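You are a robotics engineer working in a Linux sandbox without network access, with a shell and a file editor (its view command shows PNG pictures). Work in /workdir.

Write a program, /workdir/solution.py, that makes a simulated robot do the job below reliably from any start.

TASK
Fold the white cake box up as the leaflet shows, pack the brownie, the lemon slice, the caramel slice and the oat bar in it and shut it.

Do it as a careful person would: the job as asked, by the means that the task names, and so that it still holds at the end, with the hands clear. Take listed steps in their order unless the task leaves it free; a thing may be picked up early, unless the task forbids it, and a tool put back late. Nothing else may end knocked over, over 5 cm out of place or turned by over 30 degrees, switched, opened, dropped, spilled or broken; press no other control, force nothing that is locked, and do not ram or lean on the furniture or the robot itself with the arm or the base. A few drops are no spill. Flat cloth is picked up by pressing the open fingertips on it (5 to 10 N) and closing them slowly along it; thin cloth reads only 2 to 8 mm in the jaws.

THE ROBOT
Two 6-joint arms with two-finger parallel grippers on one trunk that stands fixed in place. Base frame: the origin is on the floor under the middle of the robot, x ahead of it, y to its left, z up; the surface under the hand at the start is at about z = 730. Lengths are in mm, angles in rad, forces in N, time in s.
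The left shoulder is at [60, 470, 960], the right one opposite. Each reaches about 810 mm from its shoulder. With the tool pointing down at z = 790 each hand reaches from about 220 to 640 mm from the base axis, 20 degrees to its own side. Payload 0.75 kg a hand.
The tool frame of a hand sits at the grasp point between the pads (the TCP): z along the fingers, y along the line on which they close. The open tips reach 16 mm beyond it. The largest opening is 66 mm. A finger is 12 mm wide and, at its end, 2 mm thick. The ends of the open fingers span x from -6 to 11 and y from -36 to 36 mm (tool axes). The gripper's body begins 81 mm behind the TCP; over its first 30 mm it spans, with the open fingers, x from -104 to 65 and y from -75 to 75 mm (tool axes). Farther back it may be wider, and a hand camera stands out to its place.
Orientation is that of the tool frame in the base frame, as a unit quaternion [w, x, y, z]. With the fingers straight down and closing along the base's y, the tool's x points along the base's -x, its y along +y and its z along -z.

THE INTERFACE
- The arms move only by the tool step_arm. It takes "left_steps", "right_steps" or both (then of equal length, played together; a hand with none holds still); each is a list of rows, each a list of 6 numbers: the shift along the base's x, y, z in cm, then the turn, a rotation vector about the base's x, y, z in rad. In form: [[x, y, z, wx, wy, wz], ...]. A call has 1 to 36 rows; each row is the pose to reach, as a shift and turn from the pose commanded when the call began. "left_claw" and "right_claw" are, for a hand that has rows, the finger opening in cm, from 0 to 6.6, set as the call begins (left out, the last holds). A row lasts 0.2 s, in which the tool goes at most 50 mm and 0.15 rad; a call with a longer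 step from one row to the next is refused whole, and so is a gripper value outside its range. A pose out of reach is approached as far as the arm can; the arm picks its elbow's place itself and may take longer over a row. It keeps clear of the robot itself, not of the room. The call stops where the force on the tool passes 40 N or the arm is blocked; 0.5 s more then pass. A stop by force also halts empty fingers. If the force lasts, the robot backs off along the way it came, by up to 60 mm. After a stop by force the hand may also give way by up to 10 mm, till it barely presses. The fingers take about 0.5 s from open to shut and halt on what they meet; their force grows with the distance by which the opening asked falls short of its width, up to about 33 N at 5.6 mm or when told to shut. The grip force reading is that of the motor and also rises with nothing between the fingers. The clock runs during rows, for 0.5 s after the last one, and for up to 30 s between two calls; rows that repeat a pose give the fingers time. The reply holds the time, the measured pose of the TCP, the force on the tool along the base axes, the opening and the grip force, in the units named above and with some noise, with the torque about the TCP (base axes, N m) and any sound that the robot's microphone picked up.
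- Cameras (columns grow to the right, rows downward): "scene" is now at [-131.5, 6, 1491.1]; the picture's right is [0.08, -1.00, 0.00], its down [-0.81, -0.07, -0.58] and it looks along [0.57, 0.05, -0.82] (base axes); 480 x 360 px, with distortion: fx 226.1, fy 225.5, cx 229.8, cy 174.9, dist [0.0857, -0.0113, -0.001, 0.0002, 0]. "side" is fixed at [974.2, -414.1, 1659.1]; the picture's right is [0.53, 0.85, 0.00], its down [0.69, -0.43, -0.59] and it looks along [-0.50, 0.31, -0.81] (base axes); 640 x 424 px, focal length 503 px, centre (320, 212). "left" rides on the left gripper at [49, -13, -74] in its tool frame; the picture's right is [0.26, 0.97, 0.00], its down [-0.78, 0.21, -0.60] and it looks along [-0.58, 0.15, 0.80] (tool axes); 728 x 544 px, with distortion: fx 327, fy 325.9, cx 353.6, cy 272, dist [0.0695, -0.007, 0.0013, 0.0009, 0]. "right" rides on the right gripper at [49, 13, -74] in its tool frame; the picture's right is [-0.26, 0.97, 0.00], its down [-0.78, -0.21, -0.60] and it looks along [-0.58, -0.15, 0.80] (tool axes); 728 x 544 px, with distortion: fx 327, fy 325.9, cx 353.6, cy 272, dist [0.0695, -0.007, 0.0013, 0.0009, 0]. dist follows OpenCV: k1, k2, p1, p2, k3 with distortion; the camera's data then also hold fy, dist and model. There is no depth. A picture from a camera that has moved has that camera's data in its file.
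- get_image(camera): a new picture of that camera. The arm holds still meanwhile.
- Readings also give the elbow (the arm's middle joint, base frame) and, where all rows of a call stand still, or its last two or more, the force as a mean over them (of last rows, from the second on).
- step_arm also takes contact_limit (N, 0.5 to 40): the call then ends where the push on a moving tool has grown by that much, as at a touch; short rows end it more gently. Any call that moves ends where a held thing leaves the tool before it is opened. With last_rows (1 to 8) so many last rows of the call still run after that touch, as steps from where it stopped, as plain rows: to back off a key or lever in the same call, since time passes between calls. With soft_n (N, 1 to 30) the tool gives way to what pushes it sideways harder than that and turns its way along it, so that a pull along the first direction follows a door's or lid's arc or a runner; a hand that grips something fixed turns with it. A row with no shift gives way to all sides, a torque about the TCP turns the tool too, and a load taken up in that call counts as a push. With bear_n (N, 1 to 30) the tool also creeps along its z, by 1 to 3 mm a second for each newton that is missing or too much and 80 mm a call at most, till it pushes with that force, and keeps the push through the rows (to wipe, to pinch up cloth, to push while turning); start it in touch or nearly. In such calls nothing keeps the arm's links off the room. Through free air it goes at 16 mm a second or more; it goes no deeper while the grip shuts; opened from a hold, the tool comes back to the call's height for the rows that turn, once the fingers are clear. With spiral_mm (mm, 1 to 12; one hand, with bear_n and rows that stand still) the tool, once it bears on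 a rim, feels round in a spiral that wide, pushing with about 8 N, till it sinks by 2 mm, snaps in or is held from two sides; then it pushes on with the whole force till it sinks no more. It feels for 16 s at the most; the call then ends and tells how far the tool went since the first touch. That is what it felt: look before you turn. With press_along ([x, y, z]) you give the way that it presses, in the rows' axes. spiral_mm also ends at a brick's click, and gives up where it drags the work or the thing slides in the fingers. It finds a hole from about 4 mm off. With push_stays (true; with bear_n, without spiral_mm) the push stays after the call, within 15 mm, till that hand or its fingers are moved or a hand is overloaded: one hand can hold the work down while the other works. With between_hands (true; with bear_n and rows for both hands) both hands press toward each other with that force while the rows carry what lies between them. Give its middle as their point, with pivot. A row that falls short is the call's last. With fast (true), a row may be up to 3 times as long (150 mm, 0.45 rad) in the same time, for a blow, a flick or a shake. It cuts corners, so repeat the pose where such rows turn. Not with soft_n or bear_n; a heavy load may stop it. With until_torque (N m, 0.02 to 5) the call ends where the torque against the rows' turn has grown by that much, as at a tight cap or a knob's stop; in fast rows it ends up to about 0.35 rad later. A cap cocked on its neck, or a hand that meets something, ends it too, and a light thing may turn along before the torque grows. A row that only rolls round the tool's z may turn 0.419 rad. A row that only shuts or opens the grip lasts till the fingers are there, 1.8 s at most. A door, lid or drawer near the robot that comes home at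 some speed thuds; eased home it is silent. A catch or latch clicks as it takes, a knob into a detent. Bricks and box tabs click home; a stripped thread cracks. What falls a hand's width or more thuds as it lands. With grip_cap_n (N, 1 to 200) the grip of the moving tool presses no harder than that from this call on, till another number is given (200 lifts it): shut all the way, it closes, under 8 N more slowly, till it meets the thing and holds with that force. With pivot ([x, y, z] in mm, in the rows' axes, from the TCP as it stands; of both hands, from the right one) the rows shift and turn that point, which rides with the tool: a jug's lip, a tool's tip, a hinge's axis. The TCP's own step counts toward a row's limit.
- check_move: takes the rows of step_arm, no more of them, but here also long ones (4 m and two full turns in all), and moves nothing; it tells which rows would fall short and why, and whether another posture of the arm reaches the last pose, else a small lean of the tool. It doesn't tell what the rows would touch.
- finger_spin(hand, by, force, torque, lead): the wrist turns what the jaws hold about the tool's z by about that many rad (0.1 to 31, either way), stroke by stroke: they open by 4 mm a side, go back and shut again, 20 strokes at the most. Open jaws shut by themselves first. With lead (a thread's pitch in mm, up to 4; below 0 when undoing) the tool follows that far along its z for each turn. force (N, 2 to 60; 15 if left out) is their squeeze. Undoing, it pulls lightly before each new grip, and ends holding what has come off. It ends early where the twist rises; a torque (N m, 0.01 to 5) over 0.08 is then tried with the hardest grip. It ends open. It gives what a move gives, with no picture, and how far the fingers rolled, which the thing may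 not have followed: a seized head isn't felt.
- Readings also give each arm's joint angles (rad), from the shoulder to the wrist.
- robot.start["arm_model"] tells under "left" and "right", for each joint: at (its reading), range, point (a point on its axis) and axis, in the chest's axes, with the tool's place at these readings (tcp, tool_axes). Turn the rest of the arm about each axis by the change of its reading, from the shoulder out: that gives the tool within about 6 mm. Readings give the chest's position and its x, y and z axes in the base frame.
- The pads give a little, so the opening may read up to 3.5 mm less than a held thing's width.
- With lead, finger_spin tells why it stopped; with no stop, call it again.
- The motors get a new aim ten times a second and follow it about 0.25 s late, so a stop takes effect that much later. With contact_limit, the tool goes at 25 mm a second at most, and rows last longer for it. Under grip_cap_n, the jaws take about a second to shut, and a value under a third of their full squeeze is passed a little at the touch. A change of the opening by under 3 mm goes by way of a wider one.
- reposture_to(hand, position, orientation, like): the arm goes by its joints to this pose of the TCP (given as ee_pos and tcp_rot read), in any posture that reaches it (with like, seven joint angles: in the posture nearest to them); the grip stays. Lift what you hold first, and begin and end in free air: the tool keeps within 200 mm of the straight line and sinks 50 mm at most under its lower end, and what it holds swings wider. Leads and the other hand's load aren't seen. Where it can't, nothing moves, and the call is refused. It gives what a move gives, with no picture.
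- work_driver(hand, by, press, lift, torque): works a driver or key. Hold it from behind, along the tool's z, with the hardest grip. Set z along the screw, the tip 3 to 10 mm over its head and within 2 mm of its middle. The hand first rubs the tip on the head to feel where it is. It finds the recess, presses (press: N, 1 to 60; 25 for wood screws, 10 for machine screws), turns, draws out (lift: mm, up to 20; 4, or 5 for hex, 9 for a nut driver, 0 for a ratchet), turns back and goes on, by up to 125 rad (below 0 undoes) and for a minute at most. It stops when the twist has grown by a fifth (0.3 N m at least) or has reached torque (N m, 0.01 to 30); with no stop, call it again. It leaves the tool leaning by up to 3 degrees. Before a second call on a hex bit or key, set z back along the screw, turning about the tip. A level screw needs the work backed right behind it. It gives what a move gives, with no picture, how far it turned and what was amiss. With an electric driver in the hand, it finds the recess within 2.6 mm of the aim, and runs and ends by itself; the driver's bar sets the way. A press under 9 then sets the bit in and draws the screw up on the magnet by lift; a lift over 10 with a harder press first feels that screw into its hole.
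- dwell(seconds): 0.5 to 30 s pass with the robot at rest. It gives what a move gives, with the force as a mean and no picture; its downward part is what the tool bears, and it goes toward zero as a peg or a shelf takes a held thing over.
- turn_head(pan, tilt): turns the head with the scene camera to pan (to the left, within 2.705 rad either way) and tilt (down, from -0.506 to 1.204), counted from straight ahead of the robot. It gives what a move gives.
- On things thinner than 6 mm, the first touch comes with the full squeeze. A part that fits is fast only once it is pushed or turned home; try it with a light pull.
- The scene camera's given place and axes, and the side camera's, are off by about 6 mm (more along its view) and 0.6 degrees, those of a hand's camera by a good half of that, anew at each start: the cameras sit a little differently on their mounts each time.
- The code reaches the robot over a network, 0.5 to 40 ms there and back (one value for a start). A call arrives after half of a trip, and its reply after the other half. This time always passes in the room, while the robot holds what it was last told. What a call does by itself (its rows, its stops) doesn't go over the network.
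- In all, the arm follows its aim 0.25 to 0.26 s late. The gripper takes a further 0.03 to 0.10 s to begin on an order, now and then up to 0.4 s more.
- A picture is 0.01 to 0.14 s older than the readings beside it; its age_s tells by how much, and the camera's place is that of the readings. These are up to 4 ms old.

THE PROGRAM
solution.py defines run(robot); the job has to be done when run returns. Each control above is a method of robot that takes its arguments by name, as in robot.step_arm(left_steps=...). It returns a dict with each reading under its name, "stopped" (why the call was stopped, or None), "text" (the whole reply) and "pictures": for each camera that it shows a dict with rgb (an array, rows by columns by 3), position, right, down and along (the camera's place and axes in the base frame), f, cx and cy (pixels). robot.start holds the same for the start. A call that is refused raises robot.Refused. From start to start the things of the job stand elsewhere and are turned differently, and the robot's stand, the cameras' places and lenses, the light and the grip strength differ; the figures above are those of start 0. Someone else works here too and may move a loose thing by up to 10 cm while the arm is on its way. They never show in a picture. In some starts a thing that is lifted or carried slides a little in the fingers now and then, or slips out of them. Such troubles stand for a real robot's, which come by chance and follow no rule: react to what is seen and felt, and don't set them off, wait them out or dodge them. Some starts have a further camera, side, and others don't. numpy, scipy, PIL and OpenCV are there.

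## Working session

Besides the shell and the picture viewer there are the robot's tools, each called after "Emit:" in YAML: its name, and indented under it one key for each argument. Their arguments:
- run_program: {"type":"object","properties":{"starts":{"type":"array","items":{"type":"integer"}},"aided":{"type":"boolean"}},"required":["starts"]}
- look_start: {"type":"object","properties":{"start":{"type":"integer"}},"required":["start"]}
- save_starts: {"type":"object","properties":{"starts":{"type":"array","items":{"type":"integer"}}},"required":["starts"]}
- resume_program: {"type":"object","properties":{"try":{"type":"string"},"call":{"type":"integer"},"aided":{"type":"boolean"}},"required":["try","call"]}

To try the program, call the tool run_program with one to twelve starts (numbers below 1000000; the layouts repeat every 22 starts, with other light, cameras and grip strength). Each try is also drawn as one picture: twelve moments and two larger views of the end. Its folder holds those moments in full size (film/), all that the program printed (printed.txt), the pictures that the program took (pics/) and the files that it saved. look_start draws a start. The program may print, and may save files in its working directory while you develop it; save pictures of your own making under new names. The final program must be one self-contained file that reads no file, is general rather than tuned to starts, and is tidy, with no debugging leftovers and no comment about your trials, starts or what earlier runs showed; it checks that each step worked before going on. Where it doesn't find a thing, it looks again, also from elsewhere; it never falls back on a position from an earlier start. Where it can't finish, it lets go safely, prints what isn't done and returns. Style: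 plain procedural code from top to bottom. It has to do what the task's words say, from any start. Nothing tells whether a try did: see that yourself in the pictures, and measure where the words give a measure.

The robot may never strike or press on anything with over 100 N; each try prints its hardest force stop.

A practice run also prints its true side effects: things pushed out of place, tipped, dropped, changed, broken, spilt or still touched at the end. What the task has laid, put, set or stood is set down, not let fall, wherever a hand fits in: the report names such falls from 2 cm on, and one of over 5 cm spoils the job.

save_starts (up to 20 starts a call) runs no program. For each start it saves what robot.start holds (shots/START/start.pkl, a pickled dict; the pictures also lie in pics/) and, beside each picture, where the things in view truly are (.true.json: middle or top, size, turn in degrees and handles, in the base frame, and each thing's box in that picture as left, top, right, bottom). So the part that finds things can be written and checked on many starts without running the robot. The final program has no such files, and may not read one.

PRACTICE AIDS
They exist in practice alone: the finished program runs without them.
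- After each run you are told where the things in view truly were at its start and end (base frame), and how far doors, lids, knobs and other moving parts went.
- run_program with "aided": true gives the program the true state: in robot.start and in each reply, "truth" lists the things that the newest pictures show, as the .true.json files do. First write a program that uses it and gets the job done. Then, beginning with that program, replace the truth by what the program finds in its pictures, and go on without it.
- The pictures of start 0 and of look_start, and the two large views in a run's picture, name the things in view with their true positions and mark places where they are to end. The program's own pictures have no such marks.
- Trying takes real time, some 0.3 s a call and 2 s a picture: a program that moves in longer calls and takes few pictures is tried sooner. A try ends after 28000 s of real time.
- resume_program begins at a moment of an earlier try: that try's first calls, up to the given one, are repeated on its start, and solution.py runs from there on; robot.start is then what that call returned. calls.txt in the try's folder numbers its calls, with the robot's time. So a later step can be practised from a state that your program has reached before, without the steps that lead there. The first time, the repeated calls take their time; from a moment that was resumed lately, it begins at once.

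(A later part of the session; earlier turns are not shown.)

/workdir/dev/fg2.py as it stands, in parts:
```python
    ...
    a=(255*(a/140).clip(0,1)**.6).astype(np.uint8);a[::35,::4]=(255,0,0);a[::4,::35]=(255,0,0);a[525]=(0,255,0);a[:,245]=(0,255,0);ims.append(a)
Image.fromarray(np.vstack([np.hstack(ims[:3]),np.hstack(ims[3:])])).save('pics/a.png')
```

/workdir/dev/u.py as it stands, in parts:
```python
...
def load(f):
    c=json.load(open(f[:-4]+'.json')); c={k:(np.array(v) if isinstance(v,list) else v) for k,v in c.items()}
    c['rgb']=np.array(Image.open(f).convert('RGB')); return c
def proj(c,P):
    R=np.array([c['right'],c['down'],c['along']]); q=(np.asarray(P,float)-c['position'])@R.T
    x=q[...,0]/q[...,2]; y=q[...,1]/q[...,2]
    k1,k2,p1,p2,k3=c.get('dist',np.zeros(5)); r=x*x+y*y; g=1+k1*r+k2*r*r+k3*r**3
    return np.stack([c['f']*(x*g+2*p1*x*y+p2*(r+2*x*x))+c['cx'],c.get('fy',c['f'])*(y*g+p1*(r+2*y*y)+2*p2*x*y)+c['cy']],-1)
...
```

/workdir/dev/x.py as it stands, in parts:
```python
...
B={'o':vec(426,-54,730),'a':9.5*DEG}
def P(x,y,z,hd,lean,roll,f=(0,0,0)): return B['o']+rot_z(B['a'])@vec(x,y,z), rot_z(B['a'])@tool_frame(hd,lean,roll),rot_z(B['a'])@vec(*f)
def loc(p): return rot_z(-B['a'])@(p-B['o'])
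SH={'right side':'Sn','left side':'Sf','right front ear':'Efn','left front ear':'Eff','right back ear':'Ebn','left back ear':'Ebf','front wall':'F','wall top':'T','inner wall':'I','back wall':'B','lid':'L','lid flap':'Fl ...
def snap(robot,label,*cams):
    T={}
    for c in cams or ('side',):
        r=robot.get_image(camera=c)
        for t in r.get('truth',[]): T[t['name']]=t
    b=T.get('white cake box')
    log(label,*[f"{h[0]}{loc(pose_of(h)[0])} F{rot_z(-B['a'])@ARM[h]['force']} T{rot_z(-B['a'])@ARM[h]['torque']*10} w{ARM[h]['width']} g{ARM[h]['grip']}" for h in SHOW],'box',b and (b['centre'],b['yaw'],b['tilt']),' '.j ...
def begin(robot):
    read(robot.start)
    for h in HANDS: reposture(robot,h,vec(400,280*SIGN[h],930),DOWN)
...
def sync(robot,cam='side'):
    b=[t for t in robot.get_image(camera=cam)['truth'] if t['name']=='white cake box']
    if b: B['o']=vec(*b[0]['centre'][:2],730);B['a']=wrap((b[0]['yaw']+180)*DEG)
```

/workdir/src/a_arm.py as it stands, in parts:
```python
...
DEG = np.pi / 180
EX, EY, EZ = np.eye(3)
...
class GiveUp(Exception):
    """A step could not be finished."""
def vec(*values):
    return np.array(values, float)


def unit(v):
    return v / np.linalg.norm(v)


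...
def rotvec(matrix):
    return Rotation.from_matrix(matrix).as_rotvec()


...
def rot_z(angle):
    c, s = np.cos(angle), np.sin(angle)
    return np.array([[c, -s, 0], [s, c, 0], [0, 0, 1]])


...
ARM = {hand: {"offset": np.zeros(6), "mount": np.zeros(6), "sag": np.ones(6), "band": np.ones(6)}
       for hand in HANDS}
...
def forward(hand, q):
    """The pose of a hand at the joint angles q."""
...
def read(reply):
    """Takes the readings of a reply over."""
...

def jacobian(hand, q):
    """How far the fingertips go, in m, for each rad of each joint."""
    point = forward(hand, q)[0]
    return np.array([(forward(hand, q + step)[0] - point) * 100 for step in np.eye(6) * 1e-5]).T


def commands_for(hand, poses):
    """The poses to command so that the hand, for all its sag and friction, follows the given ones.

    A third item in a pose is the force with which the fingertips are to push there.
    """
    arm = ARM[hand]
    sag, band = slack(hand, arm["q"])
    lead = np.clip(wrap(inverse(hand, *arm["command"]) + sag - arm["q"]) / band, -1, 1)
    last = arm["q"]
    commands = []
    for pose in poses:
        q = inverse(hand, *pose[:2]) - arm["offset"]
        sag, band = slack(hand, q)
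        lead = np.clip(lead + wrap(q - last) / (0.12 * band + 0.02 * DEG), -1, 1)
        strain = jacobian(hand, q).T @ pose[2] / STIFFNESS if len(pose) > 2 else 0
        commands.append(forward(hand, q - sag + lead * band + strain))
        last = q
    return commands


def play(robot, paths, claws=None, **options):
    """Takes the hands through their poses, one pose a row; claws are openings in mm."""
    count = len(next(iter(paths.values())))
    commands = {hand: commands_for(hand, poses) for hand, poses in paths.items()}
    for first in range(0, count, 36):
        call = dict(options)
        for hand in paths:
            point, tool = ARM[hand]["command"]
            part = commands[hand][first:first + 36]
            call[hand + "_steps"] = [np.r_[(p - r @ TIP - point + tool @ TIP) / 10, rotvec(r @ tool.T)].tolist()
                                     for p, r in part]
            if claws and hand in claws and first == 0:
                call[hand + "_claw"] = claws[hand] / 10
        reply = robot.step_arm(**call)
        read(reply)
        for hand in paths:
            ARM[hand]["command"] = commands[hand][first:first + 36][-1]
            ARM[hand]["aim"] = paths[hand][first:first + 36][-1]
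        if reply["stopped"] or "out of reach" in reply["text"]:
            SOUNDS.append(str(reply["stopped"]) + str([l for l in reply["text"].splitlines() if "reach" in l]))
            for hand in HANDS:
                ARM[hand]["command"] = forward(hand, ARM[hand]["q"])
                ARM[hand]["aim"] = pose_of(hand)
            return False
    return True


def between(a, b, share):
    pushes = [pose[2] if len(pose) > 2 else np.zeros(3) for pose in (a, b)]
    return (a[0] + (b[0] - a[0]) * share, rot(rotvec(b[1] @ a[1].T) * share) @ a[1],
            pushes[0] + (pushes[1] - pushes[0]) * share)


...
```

```bash
cd /workdir && cat $(ls -dt runs/*|head -1)/log.txt
```

```text
down r[-124.8  -29.1    4.9] F[-9.3 -6.   6.5] T[0.1 1.5 0.3] w66.0 g0.1 box ([426.0, -55.0, 731.0], -171.0, 0) 
push r[-118.6  -29.2    5.6] F[-11.7  -3.1   5. ] T[-1.7  4.6 -2.1] w66.0 g0.5 box ([427.0, -55.0, 731.0], -170.0, 0) 
a10 r[-113.8  -32.9   12.8] F[-3.9  4.3 -7.6] T[0.5 0.  0.2] w66.0 g0.6 box ([431.0, -54.0, 731.0], -169.0, 0) Sn=8
a20 r[-96.9 -36.9  27.8] F[-0.5 -0.1 -4.8] T[ 0.9 -0.9 -0.4] w66.0 g0.0 box ([431.0, -54.0, 731.0], -169.0, 0) 
a30 r[-94.4 -37.5  34.1] F[ 1.1  0.5 -4.2] T[-0.5  0.9 -0.1] w66.0 g0.0 box ([431.0, -54.0, 731.0], -169.0, 0) 
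a45 r[-90.  -38.5  40.2] F[-0.8  0.  -3. ] T[ 1.1 -0.4  0.3] w66.0 g0.0 box ([431.0, -54.0, 731.0], -169.0, 0) 
a60 r[-82.6 -39.   48.5] F[-3.7 -3.1 -0.6] T[ 0.7 -0.1 -0.5] w66.0 g0.0 box ([431.0, -54.0, 731.0], -169.0, 0) 
a90 r[-68.  -37.9  48.5] F[-5.9 -6.4  1.9] T[ 0.4 -0.9 -0.2] w66.0 g0.1 box ([431.0, -54.0, 731.0], -169.0, 0) 
rel r[-120.8  -31.5   35.1] F[ 5.2  6.1 -4. ] T[-0.9  0.2  1.1] w66.0 g0.2 box ([431.0, -54.0, 731.0], -169.0, 0) 
top90 r[-150.2  -29.7   31.3] F[ 4.9  5.8 -3.5] T[-0.9  0.   0. ] w0.1 g19.2 box ([431.0, -54.0, 731.0], -169.0, 0)  None["right hand out of reach, approached as far as the arm can: row 5 (row 5: the arm would meet the robot's body; short by 4.0 mm and 0.017 rad)"] None["right hand out of reach, approached as far as the arm can: row 1 (row 1: the arm would meet the robot's body; short by 5.0 mm and 0.052 rad)"]
rel r[-134.   -25.5   39.4] F[1.2 0.7 3.3] T[-0.9  0.1 -0.2] w0.1 g19.5 box ([431.0, -54.0, 731.0], -169.0, 0)  None["right hand out of reach, approached as far as the arm can: row 13 (row 13: the arm would meet the robot's body; short by 8.0 mm and 0.0 rad)"]
top90 r[-134.2  -25.5   39.2] F[0.7 1.9 2.7] T[-1.4  0.2 -0.1] w0.1 g19.1 box ([431.0, -54.0, 731.0], -169.0, 0)  None["right hand out of reach, approached as far as the arm can: row 1 (row 1: the arm would meet the robot's body; short by 5.0 mm and 0.0 rad)"]
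rel r[-132.4  -27.1   33.4] F[0.8 0.9 2.4] T[-0.8 -0.1 -0.1] w0.1 g19.3 box ([431.0, -54.0, 731.0], -169.0, 0)  None["right hand out of reach, approached as far as the arm can: row 9 (row 9: the arm would meet the robot's body; short by 5.0 mm and 0.0 rad)"]
top120 r[-132.6  -27.3   32.2] F[0.9 1.2 2.7] T[-1.3  0.3  0.1] w0.1 g19.2 box ([431.0, -54.0, 731.0], -169.0, 0)  None["right hand out of reach, approached as far as the arm can: row 1 (row 1: the arm would meet the robot's body; short by 5.0 mm and 0.0 rad)"]
rel r[-132.5  -28.1   32.6] F[2.1 0.4 3.3] T[-1.1  0.2 -0.3] w0.1 g19.3 box ([431.0, -54.0, 731.0], -169.0, 0)  None["right hand out of reach, approached as far as the arm can: row 16 (row 16: the arm would meet the robot's body; short by 10.0 mm and 0.0 rad)"]
top150 r[-132.6  -28.2   32.5] F[2.3 1.  2.6] T[-1.2  0.1 -0.2] w0.1 g18.9 box ([431.0, -54.0, 731.0], -169.0, 0)  None["right hand out of reach, approached as far as the arm can: row 1 (row 1: the arm would meet the robot's body; short by 6.0 mm and 0.0 rad)"]
rel r[-132.2  -26.9   33. ] F[0.8 1.3 3.4] T[-0.8  0.1  0. ] w0.1 g19.2 box ([431.0, -54.0, 731.0], -169.0, 0)  None["right hand out of reach, approached as far as the arm can: row 20 (row 20: the arm would meet the robot's body; short by 5.0 mm and 0.0 rad)"]
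top170 r[-132.4  -27.    32.8] F[0.8 1.7 3.6] T[-1.1  0.3 -0.5] w0.1 g19.2 box ([431.0, -54.0, 731.0], -169.0, 0)  None["right hand out of reach, approached as far as the arm can: row 1 (row 1: the arm would meet the robot's body; short by 6.0 mm and 0.0 rad)"]
rel r[-133.8  -28.3   34. ] F[2.5 1.6 2.7] T[-0.9  0.3 -0.8] w0.1 g19.3 box ([431.0, -54.0, 731.0], -169.0, 0)  None["right hand out of reach, approached as far as the arm can: row 23 (row 23: the arm would meet the robot's body; short by 4.0 mm and 0.0 rad)"]
later r[-133.8  -28.3   34. ] F[2.5 1.6 2.7] T[-0.9  0.3 -0.8] w0.1 g19.3 box ([431.0, -54.0, 731.0], -169.0, 0) 
```

```bash
cd /workdir && cat >> dev/x.py <<'E'
def drag(robot,d):
    W=lambda z,f=0:{'left':[P(0,70,z,-70,30,0,(0,0,-f))],'right':[P(0,-170,z,60,10,0,(0,0,-f))]}
    move(robot,W(100),claws={'left':0,'right':0});move(robot,W(12));move(robot,W(2),5);move(robot,W(2,5))
    B['o']=B['o']+d
    move(robot,W(2,5),8);move(robot,W(40),8);sync(robot)
_move=move
def move(*a,**k):
    if not _move(*a,**k): raise GiveUp('stop')
E
cat > dev/e5.py <<'E'
def exp(robot):
    begin(robot);drag(robot,[30,0,0])
    s,h,g,L=1,'left','right',59.5
    SHOW[:]=[h]
    def Q(r,a,N=0,l=10,w=33,x=-123):
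        c,n=np.cos(a*DEG),np.sin(a*DEG)
        p,R,f=P(x,s*(83.2+r*c+1.2*n),1.4+r*n-1.2*c,-90*s,l,90*s,(0,-s*N*c,-N*n))
        d=R[:,1]*np.sign(-s*R[1,1]); return p+d*w,R,f
    H=lambda z,f=0:P(-112,-s*60,z,80*s,35,0,(0,0,-f))
    move(robot,{h:[Q(90,60),Q(L+7,10)],g:[H(90),H(12)]},claws={h:66,g:0})
    move(robot,{g:[H(2),H(3,12)]},4)
    sync(robot)
    move(robot,{h:[Q(L+6,5),Q(L+5,0),Q(L,0),Q(L,0,6)]},3)
    snap(robot,'push',h)
    for top in (15,30,60):
        A=list(range(5,top+1,5))
        move(robot,{h:[Q(L,a,6) for a in A if a>top/3]},4)
        snap(robot,f'top{top}',h)
    move(robot,{h:[Q(L,60),Q(L+10,60),Q(L+10,30),Q(L+10,10),Q(L+5,10,w=0,l=25),Q(50,12,w=0,l=25)]},8)
    move(robot,{h:[ARM[h]['aim']]},8,claws={h:0})
    snap(robot,'rel',h)
    for top,wait in ((60,0),(90,0),(90,0),(90,20),(120,0),(150,0),(170,0)):
        A=list(range(10,top+1,10))
        move(robot,{h:[Q(50,a,w=0,l=25) for a in A]},8)
        if wait: robot.dwell(seconds=wait)
        snap(robot,f'top{top}',h)
        move(robot,{h:[Q(50,a,w=0,l=25) for a in A[::-1]]},8)
        snap(robot,f'rel',h)
    robot.dwell(seconds=30)
    snap(robot,'later',h,'side')
E
sed -i 's/move(robot,{h:\[Q(L,60),Q(L+10,60),Q(L+10,30),Q(L+10,10),/move(robot,{h:[Q(L,60),Q(L+10,60),Q(L+15,50,w=0)]},8);move(robot,{h:[ARM[h]["aim"]]},8,claws={h:0});move(robot,{h:[Q(L+15,30,w=0,l=25),/' dev/e5.py
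cat src/a_arm.py dev/x.py dev/e5.py > solution.py
```

```text
(no output)
```

Emit:
run_program:
  starts: [13]
  aided: true

```text
start 13: the program ran to its end; ended at 151 s after 57 calls; force stops 0; side effects: bake box right side is still touched; picture: runs/026_start13/film.png
truly, at the start (base frame, mm): white cake box middle [426.0, -54.0, 731.0], turned -171.0 degrees; brownie middle [276.0, 260.0, 746.0], turned -93.0 degrees; white cake box inside top [426.0, -56.0, 733.0], turned -171.0 degrees; lemon slice middle [348.0, 259.0, 744.0], turned -98.0 degrees; caramel slice middle [420.0, 253.0, 745.0], turned -100.0 degrees; oat bar middle [491.0, 239.0, 745.0], turned -94.0 degrees; chimney biscuit middle [468.0, 478.0, 766.0], turned -90.0 degrees; white cake box right front ear middle [282.0, 36.0, 731.0], turned to -0.0 degrees (shut 90.0, open 0.0); white cake box right side middle [300.0, -75.0, 731.0], turned to 0.0 degrees (shut 90.0, open 0.0); forked tree biscuit middle [516.0, 478.0, 776.0], turned -90.0 degrees; forked tree biscuit middle [564.0, 478.0, 776.0], turned -90.0 degrees; white cake box front wall middle [407.0, 57.0, 731.0], turned to -0.0 degrees (shut 90.0, open 0.0); white cake box wall top middle [402.0, 85.0, 731.0], turned to -0.0 degrees (shut 90.0, open 0.0); snowman biscuit middle [516.0, 563.0, 775.0], turned -90.0 degrees; white cake box right back ear middle [319.0, -185.0, 731.0], turned to 0.0 degrees (shut 90.0, open 0.0); fence biscuit middle [468.0, 563.0, 760.0], turned -90.0 degrees
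truly, at the end (base frame, mm): white cake box middle [449.0, -56.0, 731.0], turned -169.0 degrees; brownie middle [276.0, 260.0, 746.0], turned -93.0 degrees; white cake box inside top [449.0, -57.0, 733.0], turned -169.0 degrees; lemon slice middle [348.0, 259.0, 744.0], turned -98.0 degrees; caramel slice middle [420.0, 253.0, 745.0], turned -100.0 degrees; oat bar middle [491.0, 239.0, 745.0], turned -94.0 degrees; white cake box right back ear middle [345.0, -189.0, 732.0], turned to 0.2 degrees (shut 90.0, open 0.0); white cake box right front ear middle [309.0, 3.0, 761.0], turned to 88.3 degrees (shut 90.0, open 0.0); white cake box right side middle [324.0, -79.0, 731.0], turned to 0.0 degrees (shut 90.0, open 0.0); white cake box back wall middle [470.0, -166.0, 731.0], turned to 0.1 degrees (shut 90.0, open 0.0); white cake box wall top middle [423.0, 83.0, 732.0], turned to -0.0 degrees (shut 90.0, open 0.0); white cake box inner wall middle [417.0, 111.0, 732.0], turned to -0.0 degrees (shut 90.0, open 0.0); white cake box front wall middle [428.0, 55.0, 732.0], turned to -0.0 degrees (shut 90.0, open 0.0); white cake box right lid wing middle [376.0, -296.0, 732.0], turned to 0.2 degrees (shut 90.0, open 0.0); white cake box lid middle [490.0, -271.0, 732.0], turned to -0.0 degrees (shut 90.0, open 0.0); small steel tray middle [383.0, 252.0, 735.0], turned -96.0 degrees
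truly, parts that move: white cake box right front ear turns from 90 (shut) to 0 (open) degrees: -0 at the start, -0 to 168.8 on the way, 88.3 at the end; white cake box right side turns from 90 (shut) to 0 (open) degrees: 0 at the start, 0 to 0 on the way, 0 at the end; white cake box front wall turns from 90 (shut) to 0 (open) degrees: -0 at the start, -0 to -0 on the way, -0 at the end; white cake box wall top turns from 90 (shut) to 0 (open) degrees: -0 at the start, -0 to -0 on the way, -0 at the end; white cake box right back ear turns from 90 (shut) to 0 (open) degrees: 0 at the start, 0 to 0.2 on the way, 0.2 at the end; white cake box inner wall turns from 90 (shut) to 0 (open) degrees: -0 at the start, -0 to -0 on the way, -0 at the end; white cake box right lid wing turns from 90 (shut) to 0 (open) degrees: 0 at the start, 0 to 0.2 on the way, 0.2 at the end; white cake box lid turns from 90 (shut) to 0 (open) degrees: 0 at the start, -0.1 to 0 on the way, -0 at the end
```

```bash
cd /workdir && cat $(ls -dt runs/*|head -1)/log.txt
```

```text
push l[-122.1  111.1    5.7] F[-2.6 15.1  2.7] T[ 2.3 -0.6 -0.7] w66.1 g0.9 box ([448.0, -55.0, 731.0], -169.0, 0) 
top15 l[-122.2  109.7   18.1] F[-0.5  7.7 -4. ] T[ 0.2 -0.4 -0.8] w66.1 g1.0 box ([448.0, -55.0, 731.0], -169.0, 0) Efn=12
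top30 l[-122.2  104.    33.9] F[ 0.2  8.1 -2.9] T[ 0.6  0.1 -1. ] w66.1 g0.3 box ([448.0, -55.0, 731.0], -169.0, 0) Efn=28
top60 l[-122.4   84.1   55.3] F[-3.  13.2  7.3] T[ 1.8  0.3 -0.5] w66.1 g0.3 box ([448.0, -55.0, 731.0], -169.0, 0) Efn=57
rel l[-122.4  140.4    5.4] F[-3.8 15.5  5.5] T[-0.9 -1.  -0.8] w0.2 g19.6 box ([448.0, -55.0, 731.0], -169.0, 0) Efn=20
top60 l[-122.6  110.2   43.7] F[-2.   5.8 -0.5] T[-0.3 -1.  -0.2] w0.2 g19.5 box ([448.0, -56.0, 731.0], -169.0, 0) Efn=65
rel l[-122.   140.9    3.7] F[-0.7  6.8  5.8] T[ 1.1  0.9 -1. ] w0.2 g19.5 box ([448.0, -56.0, 731.0], -169.0, 0) Efn=18
top90 l[-122.2   85.5   50.4] F[-2.9  7.9  1.8] T[-0.8 -0.6 -0.5] w0.2 g19.7 box ([449.0, -56.0, 731.0], -169.0, 0) Efn=90
rel l[-123.3  133.5    8.2] F[-0.6 -2.3  2.7] T[0.3 0.7 0.3] w0.2 g19.8 box ([449.0, -56.0, 731.0], -169.0, 0) Efn=44
top90 l[-122.1   85.9   50.3] F[-2.1  8.   1. ] T[-0.5 -0.5 -0.2] w0.2 g19.6 box ([449.0, -56.0, 731.0], -169.0, 0) Efn=90
rel l[-123.3  132.4    7.7] F[-0.1 -2.2  2.6] T[0.6 1.2 0.2] w0.2 g19.5 box ([449.0, -56.0, 731.0], -169.0, 0) Efn=46
top90 l[-121.5   85.3   49.8] F[-2.5  7.8  1.2] T[-0.5 -0.7 -0.3] w0.2 g19.6 box ([449.0, -56.0, 731.0], -169.0, 0) Efn=93
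rel l[-123.8  133.1    9.2] F[-0.1 -1.3  1.8] T[0.3 0.8 0. ] w0.2 g19.5 box ([449.0, -56.0, 731.0], -169.0, 0) Efn=54
top120 l[-122.    60.6   44.5] F[-2.   8.   2.3] T[-1.1 -0.3 -0.3] w0.2 g19.3 box ([449.0, -56.0, 731.0], -169.0, 0) Efn=119
rel l[-124.2  131.9    7.5] F[ 0.1 -2.2  3.3] T[0.2 1.  0.3] w0.2 g19.5 box ([449.0, -56.0, 731.0], -169.0, 0) Efn=61
top150 l[-122.4   41.4   27.6] F[-1.7  9.1  2.7] T[ 0.3  0.3 -0.7] w0.2 g19.5 box ([449.0, -56.0, 731.0], -169.0, 0) Efn=148
rel l[-123.1  133.3    7.9] F[-0.4 -2.3  3.8] T[0.5 0.6 0.3] w0.2 g19.8 box ([449.0, -56.0, 731.0], -169.0, 0) Efn=76
top170 l[-122.7   34.4   11.6] F[-2.1  8.9  3.4] T[1.  0.3 0.1] w0.2 g19.4 box ([449.0, -56.0, 731.0], -169.0, 0) Efn=169
rel l[-122.9  133.5    7.6] F[-0.6 -0.1  1.5] T[-0.1 -0.2 -0.5] w0.2 g20.2 box ([449.0, -56.0, 731.0], -169.0, 0) Efn=88
later l[-122.9  133.5    7.6] F[-0.6 -0.1  1.5] T[-0.1 -0.2 -0.5] w0.2 g20.2 box ([449.0, -56.0, 731.0], -169.0, 0) Efn=88
```

```bash
cd /workdir && cat > dev/rect2.py <<'E'
from u import *
import sys
cam=sys.argv[1];ims=[];S=3.
for s in eval(sys.argv[2]):
    c=load(f'shots/{s}/pics/000_{cam}.png')
    X,Y=np.meshgrid(np.arange(950,100,-S),np.arange(450,-750,-S),indexing='ij')
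    uv=proj(c,np.stack([X,Y,X*0+731],-1)).astype(np.float32)
    a=cv2.remap(c['rgb'],uv[...,0],uv[...,1],1).astype(float);a=np.clip(a*235/np.percentile(a,99.5),0,255).astype(np.uint8)
    for x in range(200,951,100):
        for y in range(-700,450,100): cv2.circle(a,(int((450-y)/S),int((950-x)/S)),2 if (x,y)!=(400,0) else 4,(255,0,0) if x%200==0 and y%200==0 else (0,255,255),-1)
    cv2.putText(a,str(s),(4,16),0,.6,(0,255,0),2);ims.append(a)
while len(ims)%4: ims.append(a*0)
Image.fromarray(np.vstack([np.hstack(ims[i:i+4]) for i in range(0,len(ims),4)])).save('pics/a.png')
E
python3 dev/rect2.py scene "range(22)"
```

```text
(no output)
```

View /workdir/pics/a.png

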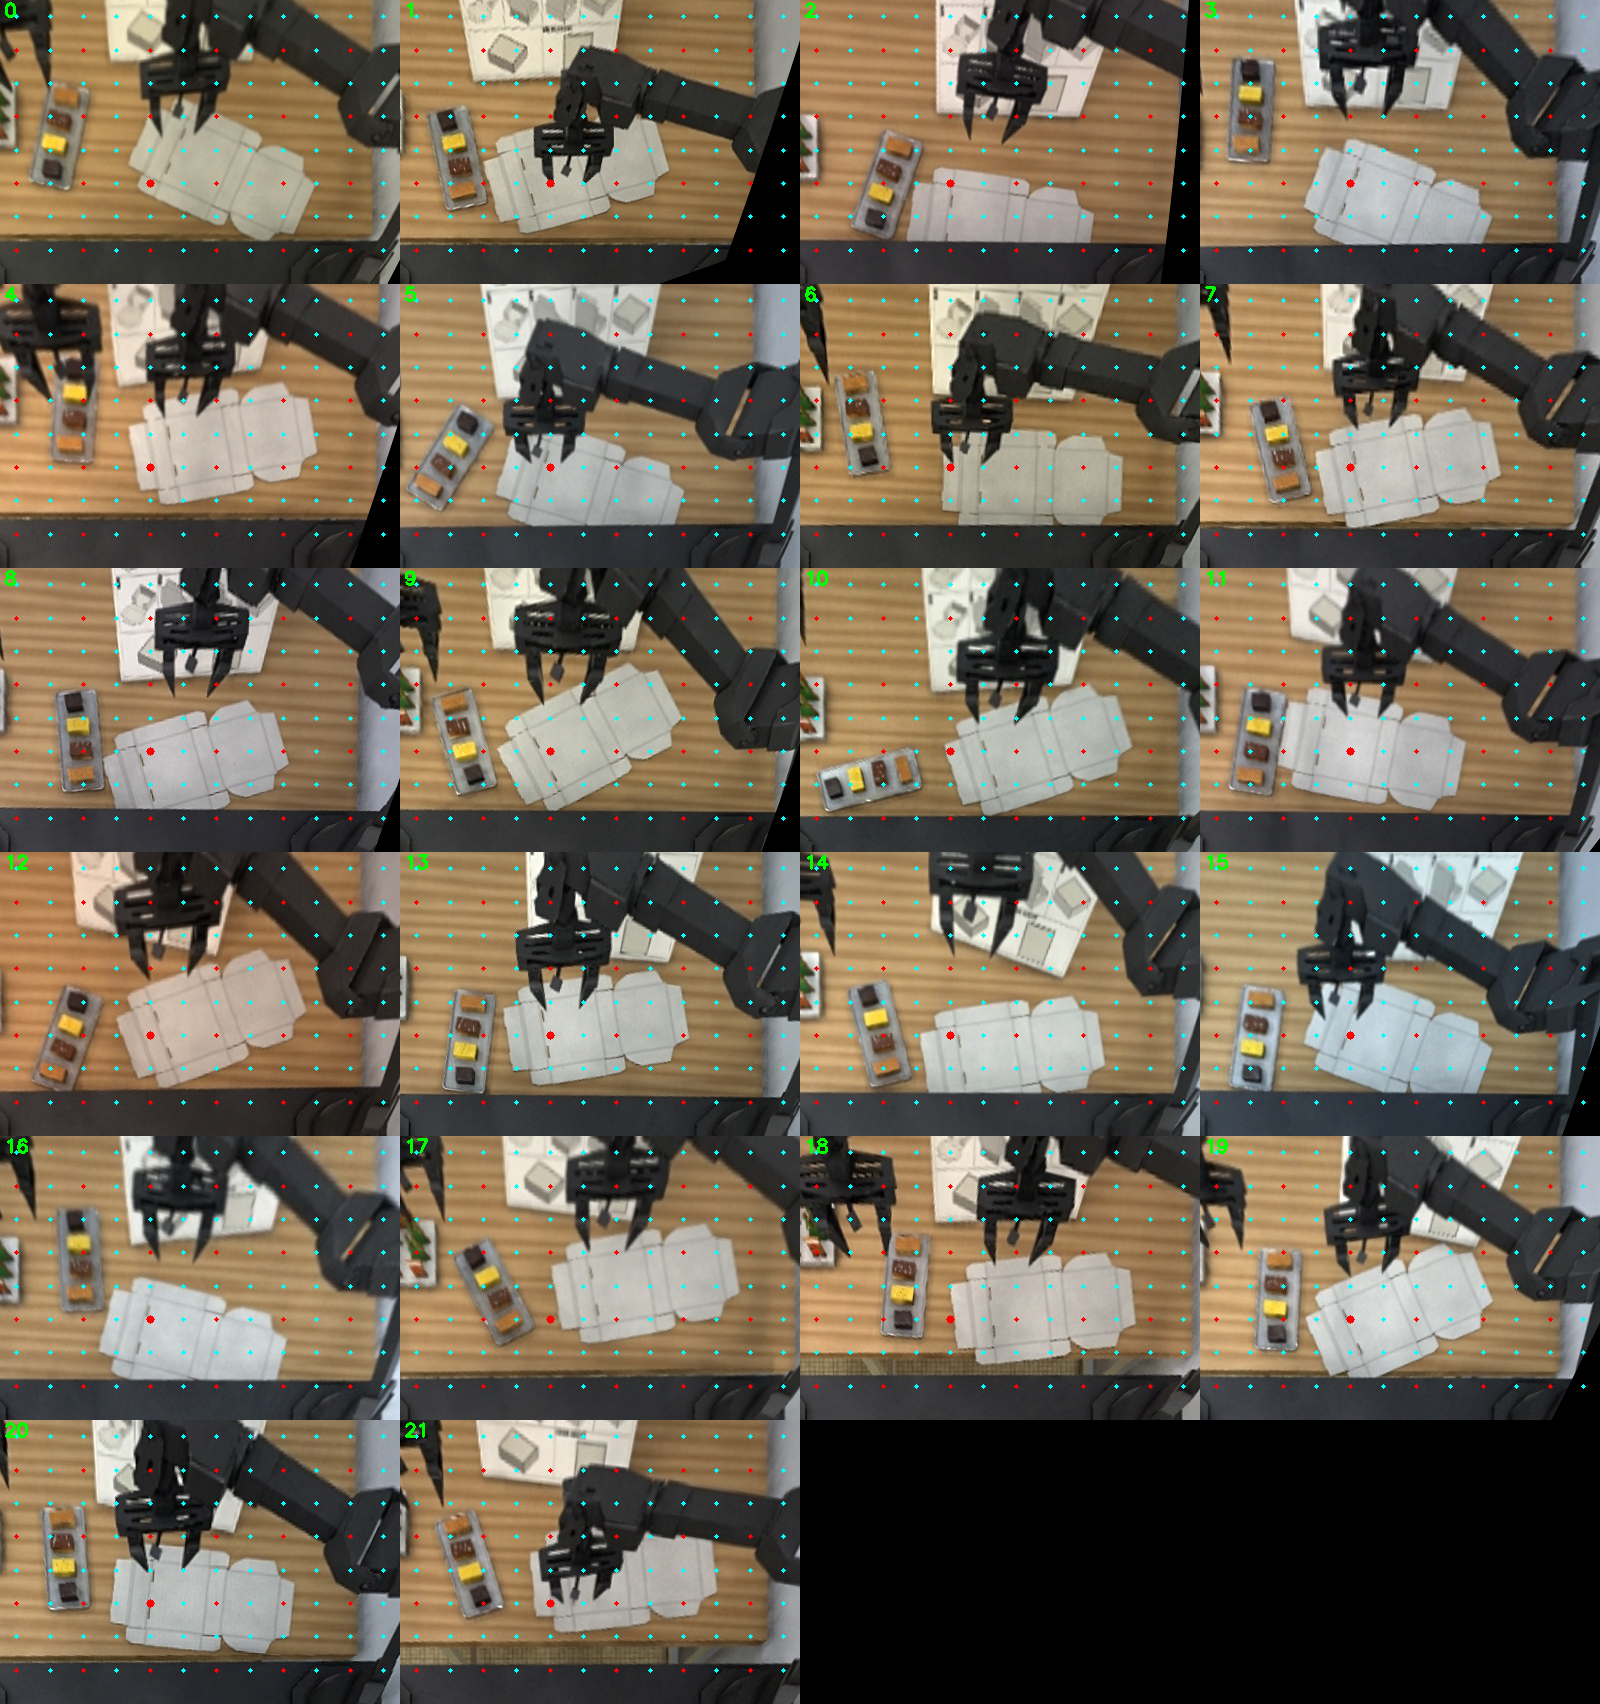

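```bash
cd /workdir && cat >> dev/x.py <<'E'
def fr(along,across):
    z=unit(vec(*along));y=vec(*across);y=unit(y-z*(y@z));return np.column_stack([np.cross(y,z),y,z])
def W(p,R,f=(0,0,0)):
    Z=rot_z(B['a']);return B['o']+Z@vec(*p),Z@R,Z@vec(*f)
def dragto(robot,x,y,a):
    Wy=lambda z,f=0:{'left':[P(0,90,z,-70,35,0,(0,0,-f))],'right':[P(0,-170,z,60,10,0,(0,0,-f))]}
    for i in range(2):
        move(robot,Wy(40),claws={'left':0,'right':0});move(robot,Wy(12));move(robot,Wy(2),5);move(robot,Wy(2,5))
        B['o']=vec(x,y,730);B['a']=a*DEG
        move(robot,Wy(2,5),8);move(robot,Wy(40),8);sync(robot)
E
cat > dev/e5.py <<'E'
def exp(robot):
    begin(robot);dragto(robot,395,-110,0);h='right';SHOW[:]=[h]
    for s in (-1,1):
        R=fr((-s*.14,.15 if s<0 else .35,-1),(-1,0,0))
        def Q(r,a,N=0,T=0,w=33,R=R,y=-35):
            c,n=np.cos(a*DEG),np.sin(a*DEG)
            p=vec(s*(101.6+r*c+1.3*n),y,1.4+r*n-1.3*c)+s*R[:,1]*w+EZ*5*abs(R[2,0])
            return W(p,R,(-s*(N*c+T*n),0,-N*n+T*c))
        H=lambda z,f=(0,0,0):P(-s*15,65,z,-70,40,0,f)
        move(robot,{h:[Q(90,70)],'left':[H(90)]},claws={h:66,'left':0})
        move(robot,{h:[Q(58,10)],'left':[H(12)]})
        move(robot,{'left':[H(2),H(3,(0,0,-20))]},4)
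        sync(robot,h)
        move(robot,{h:[Q(56,6),Q(56,0),Q(51,0)]},3)
        p=ARM['left']['aim']
        move(robot,{h:[Q(51,0,7),Q(51,0,15)],'left':[(p[0],p[1],vec(s*4,0,-20)),(p[0],p[1],vec(s*10,0,-20))]},4)
        snap(robot,'push',h)
        for A in ((5,10),(15,20),(25,30),(35,40,45),(50,55,60)):
            move(robot,{h:[Q(51,a,15,min(a*.3,4)) for a in A]},4)
            snap(robot,f'a{A[-1]}',h)
        move(robot,{h:[Q(51,60),Q(60,55),Q(66,30),Q(60,8)],'left':[(p[0],p[1],vec(0,0,-15))]},8)
        snap(robot,'rel',h,'side');sync(robot,h)
        move(robot,{h:[Q(46,8)]+[Q(42,a,0,3) for a in range(20,91,10)]},8)
        snap(robot,'90',h,'side')
        move(robot,{h:[Q(50,60),Q(80,50)]},8)
        R2=fr((-s*.1,.15 if s<0 else .45,-1),(-1,0,0))
        move(robot,{h:[Q(70,45,w=0,R=R2)]*3},8,claws={h:0})
        move(robot,{h:[Q(45,20,w=0,R=R2)]+[Q(42,a,0,3,w=0,R=R2) for a in range(30,171,10)]},8)
        snap(robot,'170',h,'side','left')
        robot.dwell(seconds=5)
        move(robot,{h:[Q(42,a,w=0,R=R2) for a in range(160,110,-10)]+[Q(80,110,w=0,R=R2)]},8)
        snap(robot,'rel',h,'side','left')
        move(robot,{h:[Q(120,100,w=0,R=R2)],'left':[H(3),H(90)]})
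        sync(robot)
E
cat src/a_arm.py dev/x.py dev/e5.py > solution.py
```

```text
(no output)
```

Emit:
run_program:
  starts: [13]
  aided: true

```text
start 13: the program ran to its end; ended at 74 s after 72 calls; force stops 0; side effects: bake box is still touched; picture: runs/027_start13/film.png
truly, at the start (base frame, mm): white cake box middle [426.0, -54.0, 731.0], turned -171.0 degrees; brownie middle [276.0, 260.0, 746.0], turned -93.0 degrees; white cake box inside top [426.0, -56.0, 733.0], turned -171.0 degrees; lemon slice middle [348.0, 259.0, 744.0], turned -98.0 degrees; caramel slice middle [420.0, 253.0, 745.0], turned -100.0 degrees; oat bar middle [491.0, 239.0, 745.0], turned -94.0 degrees; chimney biscuit middle [468.0, 478.0, 766.0], turned -90.0 degrees; white cake box right front ear middle [282.0, 36.0, 731.0], turned to -0.0 degrees (shut 90.0, open 0.0); white cake box right side middle [300.0, -75.0, 731.0], turned to 0.0 degrees (shut 90.0, open 0.0); forked tree biscuit middle [516.0, 478.0, 776.0], turned -90.0 degrees; forked tree biscuit middle [564.0, 478.0, 776.0], turned -90.0 degrees; white cake box front wall middle [407.0, 57.0, 731.0], turned to -0.0 degrees (shut 90.0, open 0.0); white cake box wall top middle [402.0, 85.0, 731.0], turned to -0.0 degrees (shut 90.0, open 0.0); snowman biscuit middle [516.0, 563.0, 775.0], turned -90.0 degrees; white cake box right back ear middle [319.0, -185.0, 731.0], turned to 0.0 degrees (shut 90.0, open 0.0); fence biscuit middle [468.0, 563.0, 760.0], turned -90.0 degrees
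truly, at the end (base frame, mm): white cake box middle [399.0, -111.0, 731.0], turned 177.0 degrees; brownie middle [276.0, 260.0, 746.0], turned -93.0 degrees; white cake box inside top [399.0, -113.0, 733.0], turned 177.0 degrees; lemon slice middle [348.0, 259.0, 744.0], turned -98.0 degrees; caramel slice middle [420.0, 253.0, 745.0], turned -100.0 degrees; oat bar middle [491.0, 239.0, 745.0], turned -94.0 degrees; white cake box front wall middle [405.0, 1.0, 732.0], turned to 0.2 degrees (shut 90.0, open 0.0); white cake box left side middle [526.0, -117.0, 731.0], turned to 0.0 degrees (shut 90.0, open 0.0); white cake box wall top middle [406.0, 30.0, 732.0], turned to 0.1 degrees (shut 90.0, open 0.0); white cake box inner wall middle [407.0, 58.0, 732.0], turned to 0.0 degrees (shut 90.0, open 0.0); white cake box left back ear middle [521.0, -229.0, 732.0], turned to 0.1 degrees (shut 90.0, open 0.0); white cake box right front ear middle [278.0, 8.0, 732.0], turned to 0.1 degrees (shut 90.0, open 0.0); white cake box back wall middle [394.0, -223.0, 731.0], turned to 0.0 degrees (shut 90.0, open 0.0); white cake box right side middle [272.0, -105.0, 732.0], turned to 0.8 degrees (shut 90.0, open 0.0); white cake box left front ear middle [532.0, -5.0, 732.0], turned to 0.1 degrees (shut 90.0, open 0.0); white cake box left lid wing middle [505.0, -339.0, 732.0], turned to 0.1 degrees (shut 90.0, open 0.0)
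truly, parts that move: white cake box right front ear turns from 90 (shut) to 0 (open) degrees: -0 at the start, -0 to 0.1 on the way, 0.1 at the end; white cake box right side turns from 90 (shut) to 0 (open) degrees: 0 at the start, 0 to 4.8 on the way, 0.8 at the end; white cake box front wall turns from 90 (shut) to 0 (open) degrees: -0 at the start, -0 to 0.2 on the way, 0.2 at the end; white cake box wall top turns from 90 (shut) to 0 (open) degrees: -0 at the start, -0 to 0.1 on the way, 0.1 at the end; white cake box right back ear turns from 90 (shut) to 0 (open) degrees: 0 at the start, 0 to 0.1 on the way, 0.1 at the end; white cake box inner wall turns from 90 (shut) to 0 (open) degrees: -0 at the start, -0 to -0 on the way, 0 at the end; white cake box right lid wing turns from 90 (shut) to 0 (open) degrees: 0 at the start, 0 to 0.4 on the way, 0.3 at the end; white cake box lid turns from 90 (shut) to 0 (open) degrees: 0 at the start, 0 to 0.1 on the way, -0 at the end
```

```bash
cd /workdir && cat $(ls -dt runs/*|head -1)/log.txt
```

```text
push r[-119.1  -34.7    6.1] F[-20.4  -6.    9.1] T[-3.8  8.   0.6] w66.0 g0.6 box ([401.0, -106.0, 731.0], -180.0, 0) 
a10 r[-115.5  -38.9   11.3] F[-12.4   2.9  -5.4] T[1.  2.3 0.6] w65.9 g0.6 box ([404.0, -106.0, 731.0], -178.0, 0) Sn=5
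a20 r[-85.9 -41.6  29.8] F[-1.  -0.4 -4.8] T[ 0.4 -0.5 -0.3] w65.9 g0.1 box ([404.0, -106.0, 731.0], -178.0, 0) Sn=1
a30 r[-84.9 -43.6  34.7] F[-1.8 -0.4 -5.2] T[ 1.  -0.7 -0.4] w65.9 g0.1 box ([404.0, -106.0, 731.0], -178.0, 0) Sn=1
a45 r[-82.  -46.8  41.2] F[-0.6 -0.4 -4.4] T[ 0.3 -0.7 -0.3] w65.9 g0.1 box ([404.0, -106.0, 731.0], -178.0, 0) Sn=1
a60 r[-78.6 -49.   44.9] F[-1.8 -1.4 -4.2] T[ 0.6 -0.6 -0.1] w65.9 g0.1 box ([404.0, -106.0, 731.0], -178.0, 0) Sn=1
rel r[-128.8  -36.8   12.5] F[ 1.3 -0.2  3.1] T[-1.   0.6  0. ] w65.9 g0.1 box ([404.0, -106.0, 731.0], -178.0, 0) Sn=1
90 r[-63.5 -37.2  49.9] F[-4.  -4.4  1.7] T[ 0.8 -0.1 -0.6] w65.9 g0.0 box ([404.0, -106.0, 731.0], -178.0, 0) Sn=1
170 r[-60.9 -37.8   7.4] F[-4.1 -4.1  2.9] T[-1.   0.5 -0.2] w0.1 g20.0 box ([404.0, -106.0, 731.0], -178.0, 0) Sn=1
rel r[-75.6 -34.7  77.3] F[-1.1 -0.3 -4.5] T[ 0.9 -0.2 -1.3] w0.1 g20.0 box ([404.0, -106.0, 731.0], -178.0, 0) Sn=1
push r[110.4 -35.5   8.1] F[ 9.1 -3.3 -1.4] T[ 0.1 -5.2 -1.1] w65.8 g0.3 box ([398.0, -110.0, 731.0], 177.0, 0) Sn=1
a10 r[ 90.5 -21.7  11.7] F[ 9.9  3.  -1.6] T[-0.5 -2.3  0. ] w65.7 g0.6 box ([398.0, -111.0, 731.0], 177.0, 0) Sn=1
a20 r[ 77.6 -15.5  12.7] F[12.8  6.  -2.9] T[-0.3 -0.4  0.9] w65.7 g0.5 box ([399.0, -111.0, 731.0], 177.0, 0) Sn=1
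a30 r[ 72.8 -16.7  14.8] F[11.7  6.4 -5.2] T[0.4 0.9 0.4] w65.6 g0.0 box ([399.0, -111.0, 731.0], 177.0, 0) Sn=1
a45 r[ 66.1 -21.1  19.9] F[10.6  7.1 -3.3] T[-0.1  0.6  0.4] w65.6 g0.2 box ([399.0, -111.0, 731.0], 177.0, 0) Sn=1
a60 r[ 60.1 -27.4  25.9] F[ 9.6  5.4 -3.7] T[ 0.1  1.1 -0.4] w65.6 g0.0 box ([399.0, -111.0, 731.0], 177.0, 0) Sn=1
FAIL row 1 steps farther than a row can; nothing moved
end r[ 60.1 -27.4  25.9] F[ 9.6  5.4 -3.7] T[ 0.1  1.1 -0.4] w65.6 g0.0 box ([399.0, -111.0, 731.0], 177.0, 0) Sn=1
```

```bash
cd /workdir && python3 - <<'E'
s=open('src/a_arm.py').read()
a=s.index('def jacobian');b=s.index('def commands_for')
s=s[:a]+'''def jacobian(hand, q):
    """How far the fingertips go (m) and turn (rad) for each rad of each joint."""
    point, tool = forward(hand, q)
    moved = [forward(hand, q + step) for step in np.eye(6) * 1e-5]
    return np.array([np.r_[(p - point) / 1000, rotvec(r @ tool.T)] for p, r in moved]).T * 1e5


'''+s[b:]
s=s.replace("else np.zeros(3) for pose","else np.zeros(6) for pose")
a=s.index('def play');b=s.index('        call = dict(options)')
s=s[:a]+'''def rows_between(starts, goals, step, turn):
    """Evenly spaced poses of each hand from its start to its goal."""
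    rows = 1 + int(max(max(np.linalg.norm(goals[hand][0] - starts[hand][0]) / step,
                           np.linalg.norm(rotvec(goals[hand][1] @ starts[hand][1].T)) / turn) for hand in goals))
    return [{hand: between(starts[hand], goals[hand], (row + 1) / rows) for hand in goals} for row in range(rows)]


def play(robot, paths, claws=None, **options):
    """Takes the hands through their poses, one pose a row; claws are openings in mm."""
    rows = [{hand: ARM[hand]["command"] for hand in paths}]
    for goals in zip(*(commands_for(hand, poses) for hand, poses in paths.items())):
        rows += rows_between(rows[-1], dict(zip(paths, goals)), 45, 0.14)
    commands = {hand: [row[hand] for row in rows[1:]] for hand in paths}
    for first in range(0, len(rows) - 1, 36):
'''+s[b:]
s=s.replace('ARM[hand]["aim"] = paths[hand][first:first + 36][-1]','ARM[hand]["aim"] = paths[hand][-1]')
open('src/a_arm.py','w').write(s)
s=open('dev/x.py').read()
s=s.replace("rot_z(B['a'])@vec(*f)\n","np.r_[rot_z(B['a'])@vec(*f),0,0,0]\n")
s=s.replace("""def W(p,R,f=(0,0,0)):
    Z=rot_z(B['a']);return B['o']+Z@vec(*p),Z@R,Z@vec(*f)""","""def W(p,R,f=(0,0,0),at=(0,0,0)):
    Z=rot_z(B['a']);r=Z@R@vec(*at);f=Z@vec(*f);return B['o']+Z@vec(*p)-r,Z@R,np.r_[f,np.cross(r,f)/1000]""")
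open('dev/x.py','w').write(s)
E
cat > dev/e5.py <<'E'
def exp(robot):
    begin(robot);dragto(robot,395,-110,0);h='right';SHOW[:]=[h]
    move(robot,{'left':[P(0,200,100,-90,30,0)]})
    for s,cap,press in ((-1,12,20),(1,9,16)):
        def Q(t,F=0,z=0,w=66,share=1):
            R=fr((s*np.sin(t*DEG),0,-np.cos(t*DEG)),(-1,0,0))
            p=W((s*(92),-50,2.8+z),R,(0,0,-F),(0,s*w/2,0));p[2][3:]*=share;return p
        move(robot,{h:[Q(-2.5,0,60)]},claws={h:66})
        for top in (16,25,35):
            sync(robot,h)
            move(robot,{h:[Q(-2.5,0,8)]})
            move(robot,{h:[Q(-2.5,0,0),Q(-2.5,press/2,share=0),Q(-2.5,press,share=.3)]},3)
            snap(robot,'down',h)
            move(robot,{h:[Q(-2.5,press,share=.5,w=62)]*4},3,claws={h:53},grip_cap_n=cap)
            snap(robot,'grip',h)
            for T in ((0,2,4,6,8),range(10,top+1,2)):
                move(robot,{h:[Q(t,press,w=61) for t in T]},4)
                snap(robot,f't{T[-1]}',h)
            move(robot,{h:[Q(T[-1],5,w=63),Q(T[-1],0)]},claws={h:66})
            move(robot,{h:[Q(T[-1],0,8),Q(-2.5,0,20)]},8)
            snap(robot,'rel',h)
        move(robot,{h:[Q(-2.5,0,60)]})
E
cat src/a_arm.py dev/x.py dev/e5.py > solution.py
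```

```text
(no output)
```

Emit:
run_program:
  starts: [13]
  aided: true

```text
start 13: the program crashed; ended at 3 s after 2 calls; force stops 0; side effects: none; picture: runs/028_start13/film.png
truly, at the start (base frame, mm): white cake box middle [426.0, -54.0, 731.0], turned -171.0 degrees; brownie middle [276.0, 260.0, 746.0], turned -93.0 degrees; white cake box inside top [426.0, -56.0, 733.0], turned -171.0 degrees; lemon slice middle [348.0, 259.0, 744.0], turned -98.0 degrees; caramel slice middle [420.0, 253.0, 745.0], turned -100.0 degrees; oat bar middle [491.0, 239.0, 745.0], turned -94.0 degrees; chimney biscuit middle [468.0, 478.0, 766.0], turned -90.0 degrees; white cake box right front ear middle [282.0, 36.0, 731.0], turned to -0.0 degrees (shut 90.0, open 0.0); white cake box right side middle [300.0, -75.0, 731.0], turned to 0.0 degrees (shut 90.0, open 0.0); forked tree biscuit middle [516.0, 478.0, 776.0], turned -90.0 degrees; forked tree biscuit middle [564.0, 478.0, 776.0], turned -90.0 degrees; white cake box front wall middle [407.0, 57.0, 731.0], turned to -0.0 degrees (shut 90.0, open 0.0); white cake box wall top middle [402.0, 85.0, 731.0], turned to -0.0 degrees (shut 90.0, open 0.0); snowman biscuit middle [516.0, 563.0, 775.0], turned -90.0 degrees; white cake box right back ear middle [319.0, -185.0, 731.0], turned to 0.0 degrees (shut 90.0, open 0.0); fence biscuit middle [468.0, 563.0, 760.0], turned -90.0 degrees
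truly, at the end (base frame, mm): white cake box middle [426.0, -54.0, 731.0], turned -171.0 degrees; brownie middle [276.0, 260.0, 746.0], turned -93.0 degrees; white cake box inside top [426.0, -56.0, 733.0], turned -171.0 degrees; lemon slice middle [348.0, 259.0, 744.0], turned -98.0 degrees; caramel slice middle [420.0, 253.0, 745.0], turned -100.0 degrees; oat bar middle [491.0, 239.0, 745.0], turned -94.0 degrees; white cake box right lid wing middle [347.0, -293.0, 731.0], turned to 0.0 degrees (shut 90.0, open 0.0); white cake box lid middle [462.0, -270.0, 731.0], turned to 0.0 degrees (shut 90.0, open 0.0); small steel tray middle [383.0, 252.0, 735.0], turned -96.0 degrees; white cake box lid flap middle [479.0, -371.0, 731.0], turned to 0.0 degrees (shut 90.0, open 0.0); white cake box back wall middle [444.0, -165.0, 731.0], turned to -0.0 degrees (shut 90.0, open 0.0); white cake box right back ear middle [319.0, -185.0, 731.0], turned to 0.0 degrees (shut 90.0, open 0.0); white cake box inner wall middle [398.0, 113.0, 731.0], turned to -0.0 degrees (shut 90.0, open 0.0); chimney biscuit middle [468.0, 478.0, 766.0], turned -90.0 degrees; white cake box left lid wing middle [578.0, -254.0, 731.0], turned to 0.0 degrees (shut 90.0, open 0.0); forked tree biscuit middle [516.0, 478.0, 776.0], turned -90.0 degrees
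truly, parts that move: white cake box right front ear turns from 90 (shut) to 0 (open) degrees: -0 at the start, -0 to -0 on the way, -0 at the end; white cake box right side turns from 90 (shut) to 0 (open) degrees: 0 at the start, 0 to 0 on the way, 0 at the end; white cake box front wall turns from 90 (shut) to 0 (open) degrees: -0 at the start, -0 to -0 on the way, -0 at the end; white cake box wall top turns from 90 (shut) to 0 (open) degrees: -0 at the start, -0 to -0 on the way, -0 at the end; white cake box right back ear turns from 90 (shut) to 0 (open) degrees: 0 at the start, 0 to 0 on the way, 0 at the end; white cake box inner wall turns from 90 (shut) to 0 (open) degrees: -0 at the start, -0 to -0 on the way, -0 at the end; white cake box right lid wing turns from 90 (shut) to 0 (open) degrees: 0 at the start, 0 to 0 on the way, 0 at the end; white cake box lid turns from 90 (shut) to 0 (open) degrees: 0 at the start, 0 to 0 on the way, 0 at the end
Traceback (most recent call last):
  File "solution.py", line 241, in run
    try: exp(robot)
         ~~~^^^^^^^
  File "solution.py", line 274, in exp
    begin(robot);dragto(robot,395,-110,0);h='right';SHOW[:]=[h]
                 ~~~~~~^^^^^^^^^^^^^^^^^^
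  File "solution.py", line 270, in dragto
    move(robot,Wy(40),claws={'left':0,'right':0});move(robot,Wy(12));move(robot,Wy(2),5);move(robot,Wy(2,5))
    ~~~~^^^^^^^^^^^^^^^^^^^^^^^^^^^^^^^^^^^^^^^^^
  File "solution.py", line 262, in move
    if not _move(*a,**k): raise GiveUp('stop')
           ~~~~~^^^^^^^^
  File "solution.py", line 211, in move
    return play(robot, paths, claws, **options)
  File "solution.py", line 246, in play
    r=_play(robot,paths,*a,**k)
  File "solution.py", line 176, in play
    for p, r in part]
        ^^^^
ValueError: too many values to unpack (expected 2)
```

```bash
cd /workdir && cat $(ls -dt runs/*|head -1)/log.txt
```

```text
cat: runs/028_start13/log.txt: No such file or directory
```

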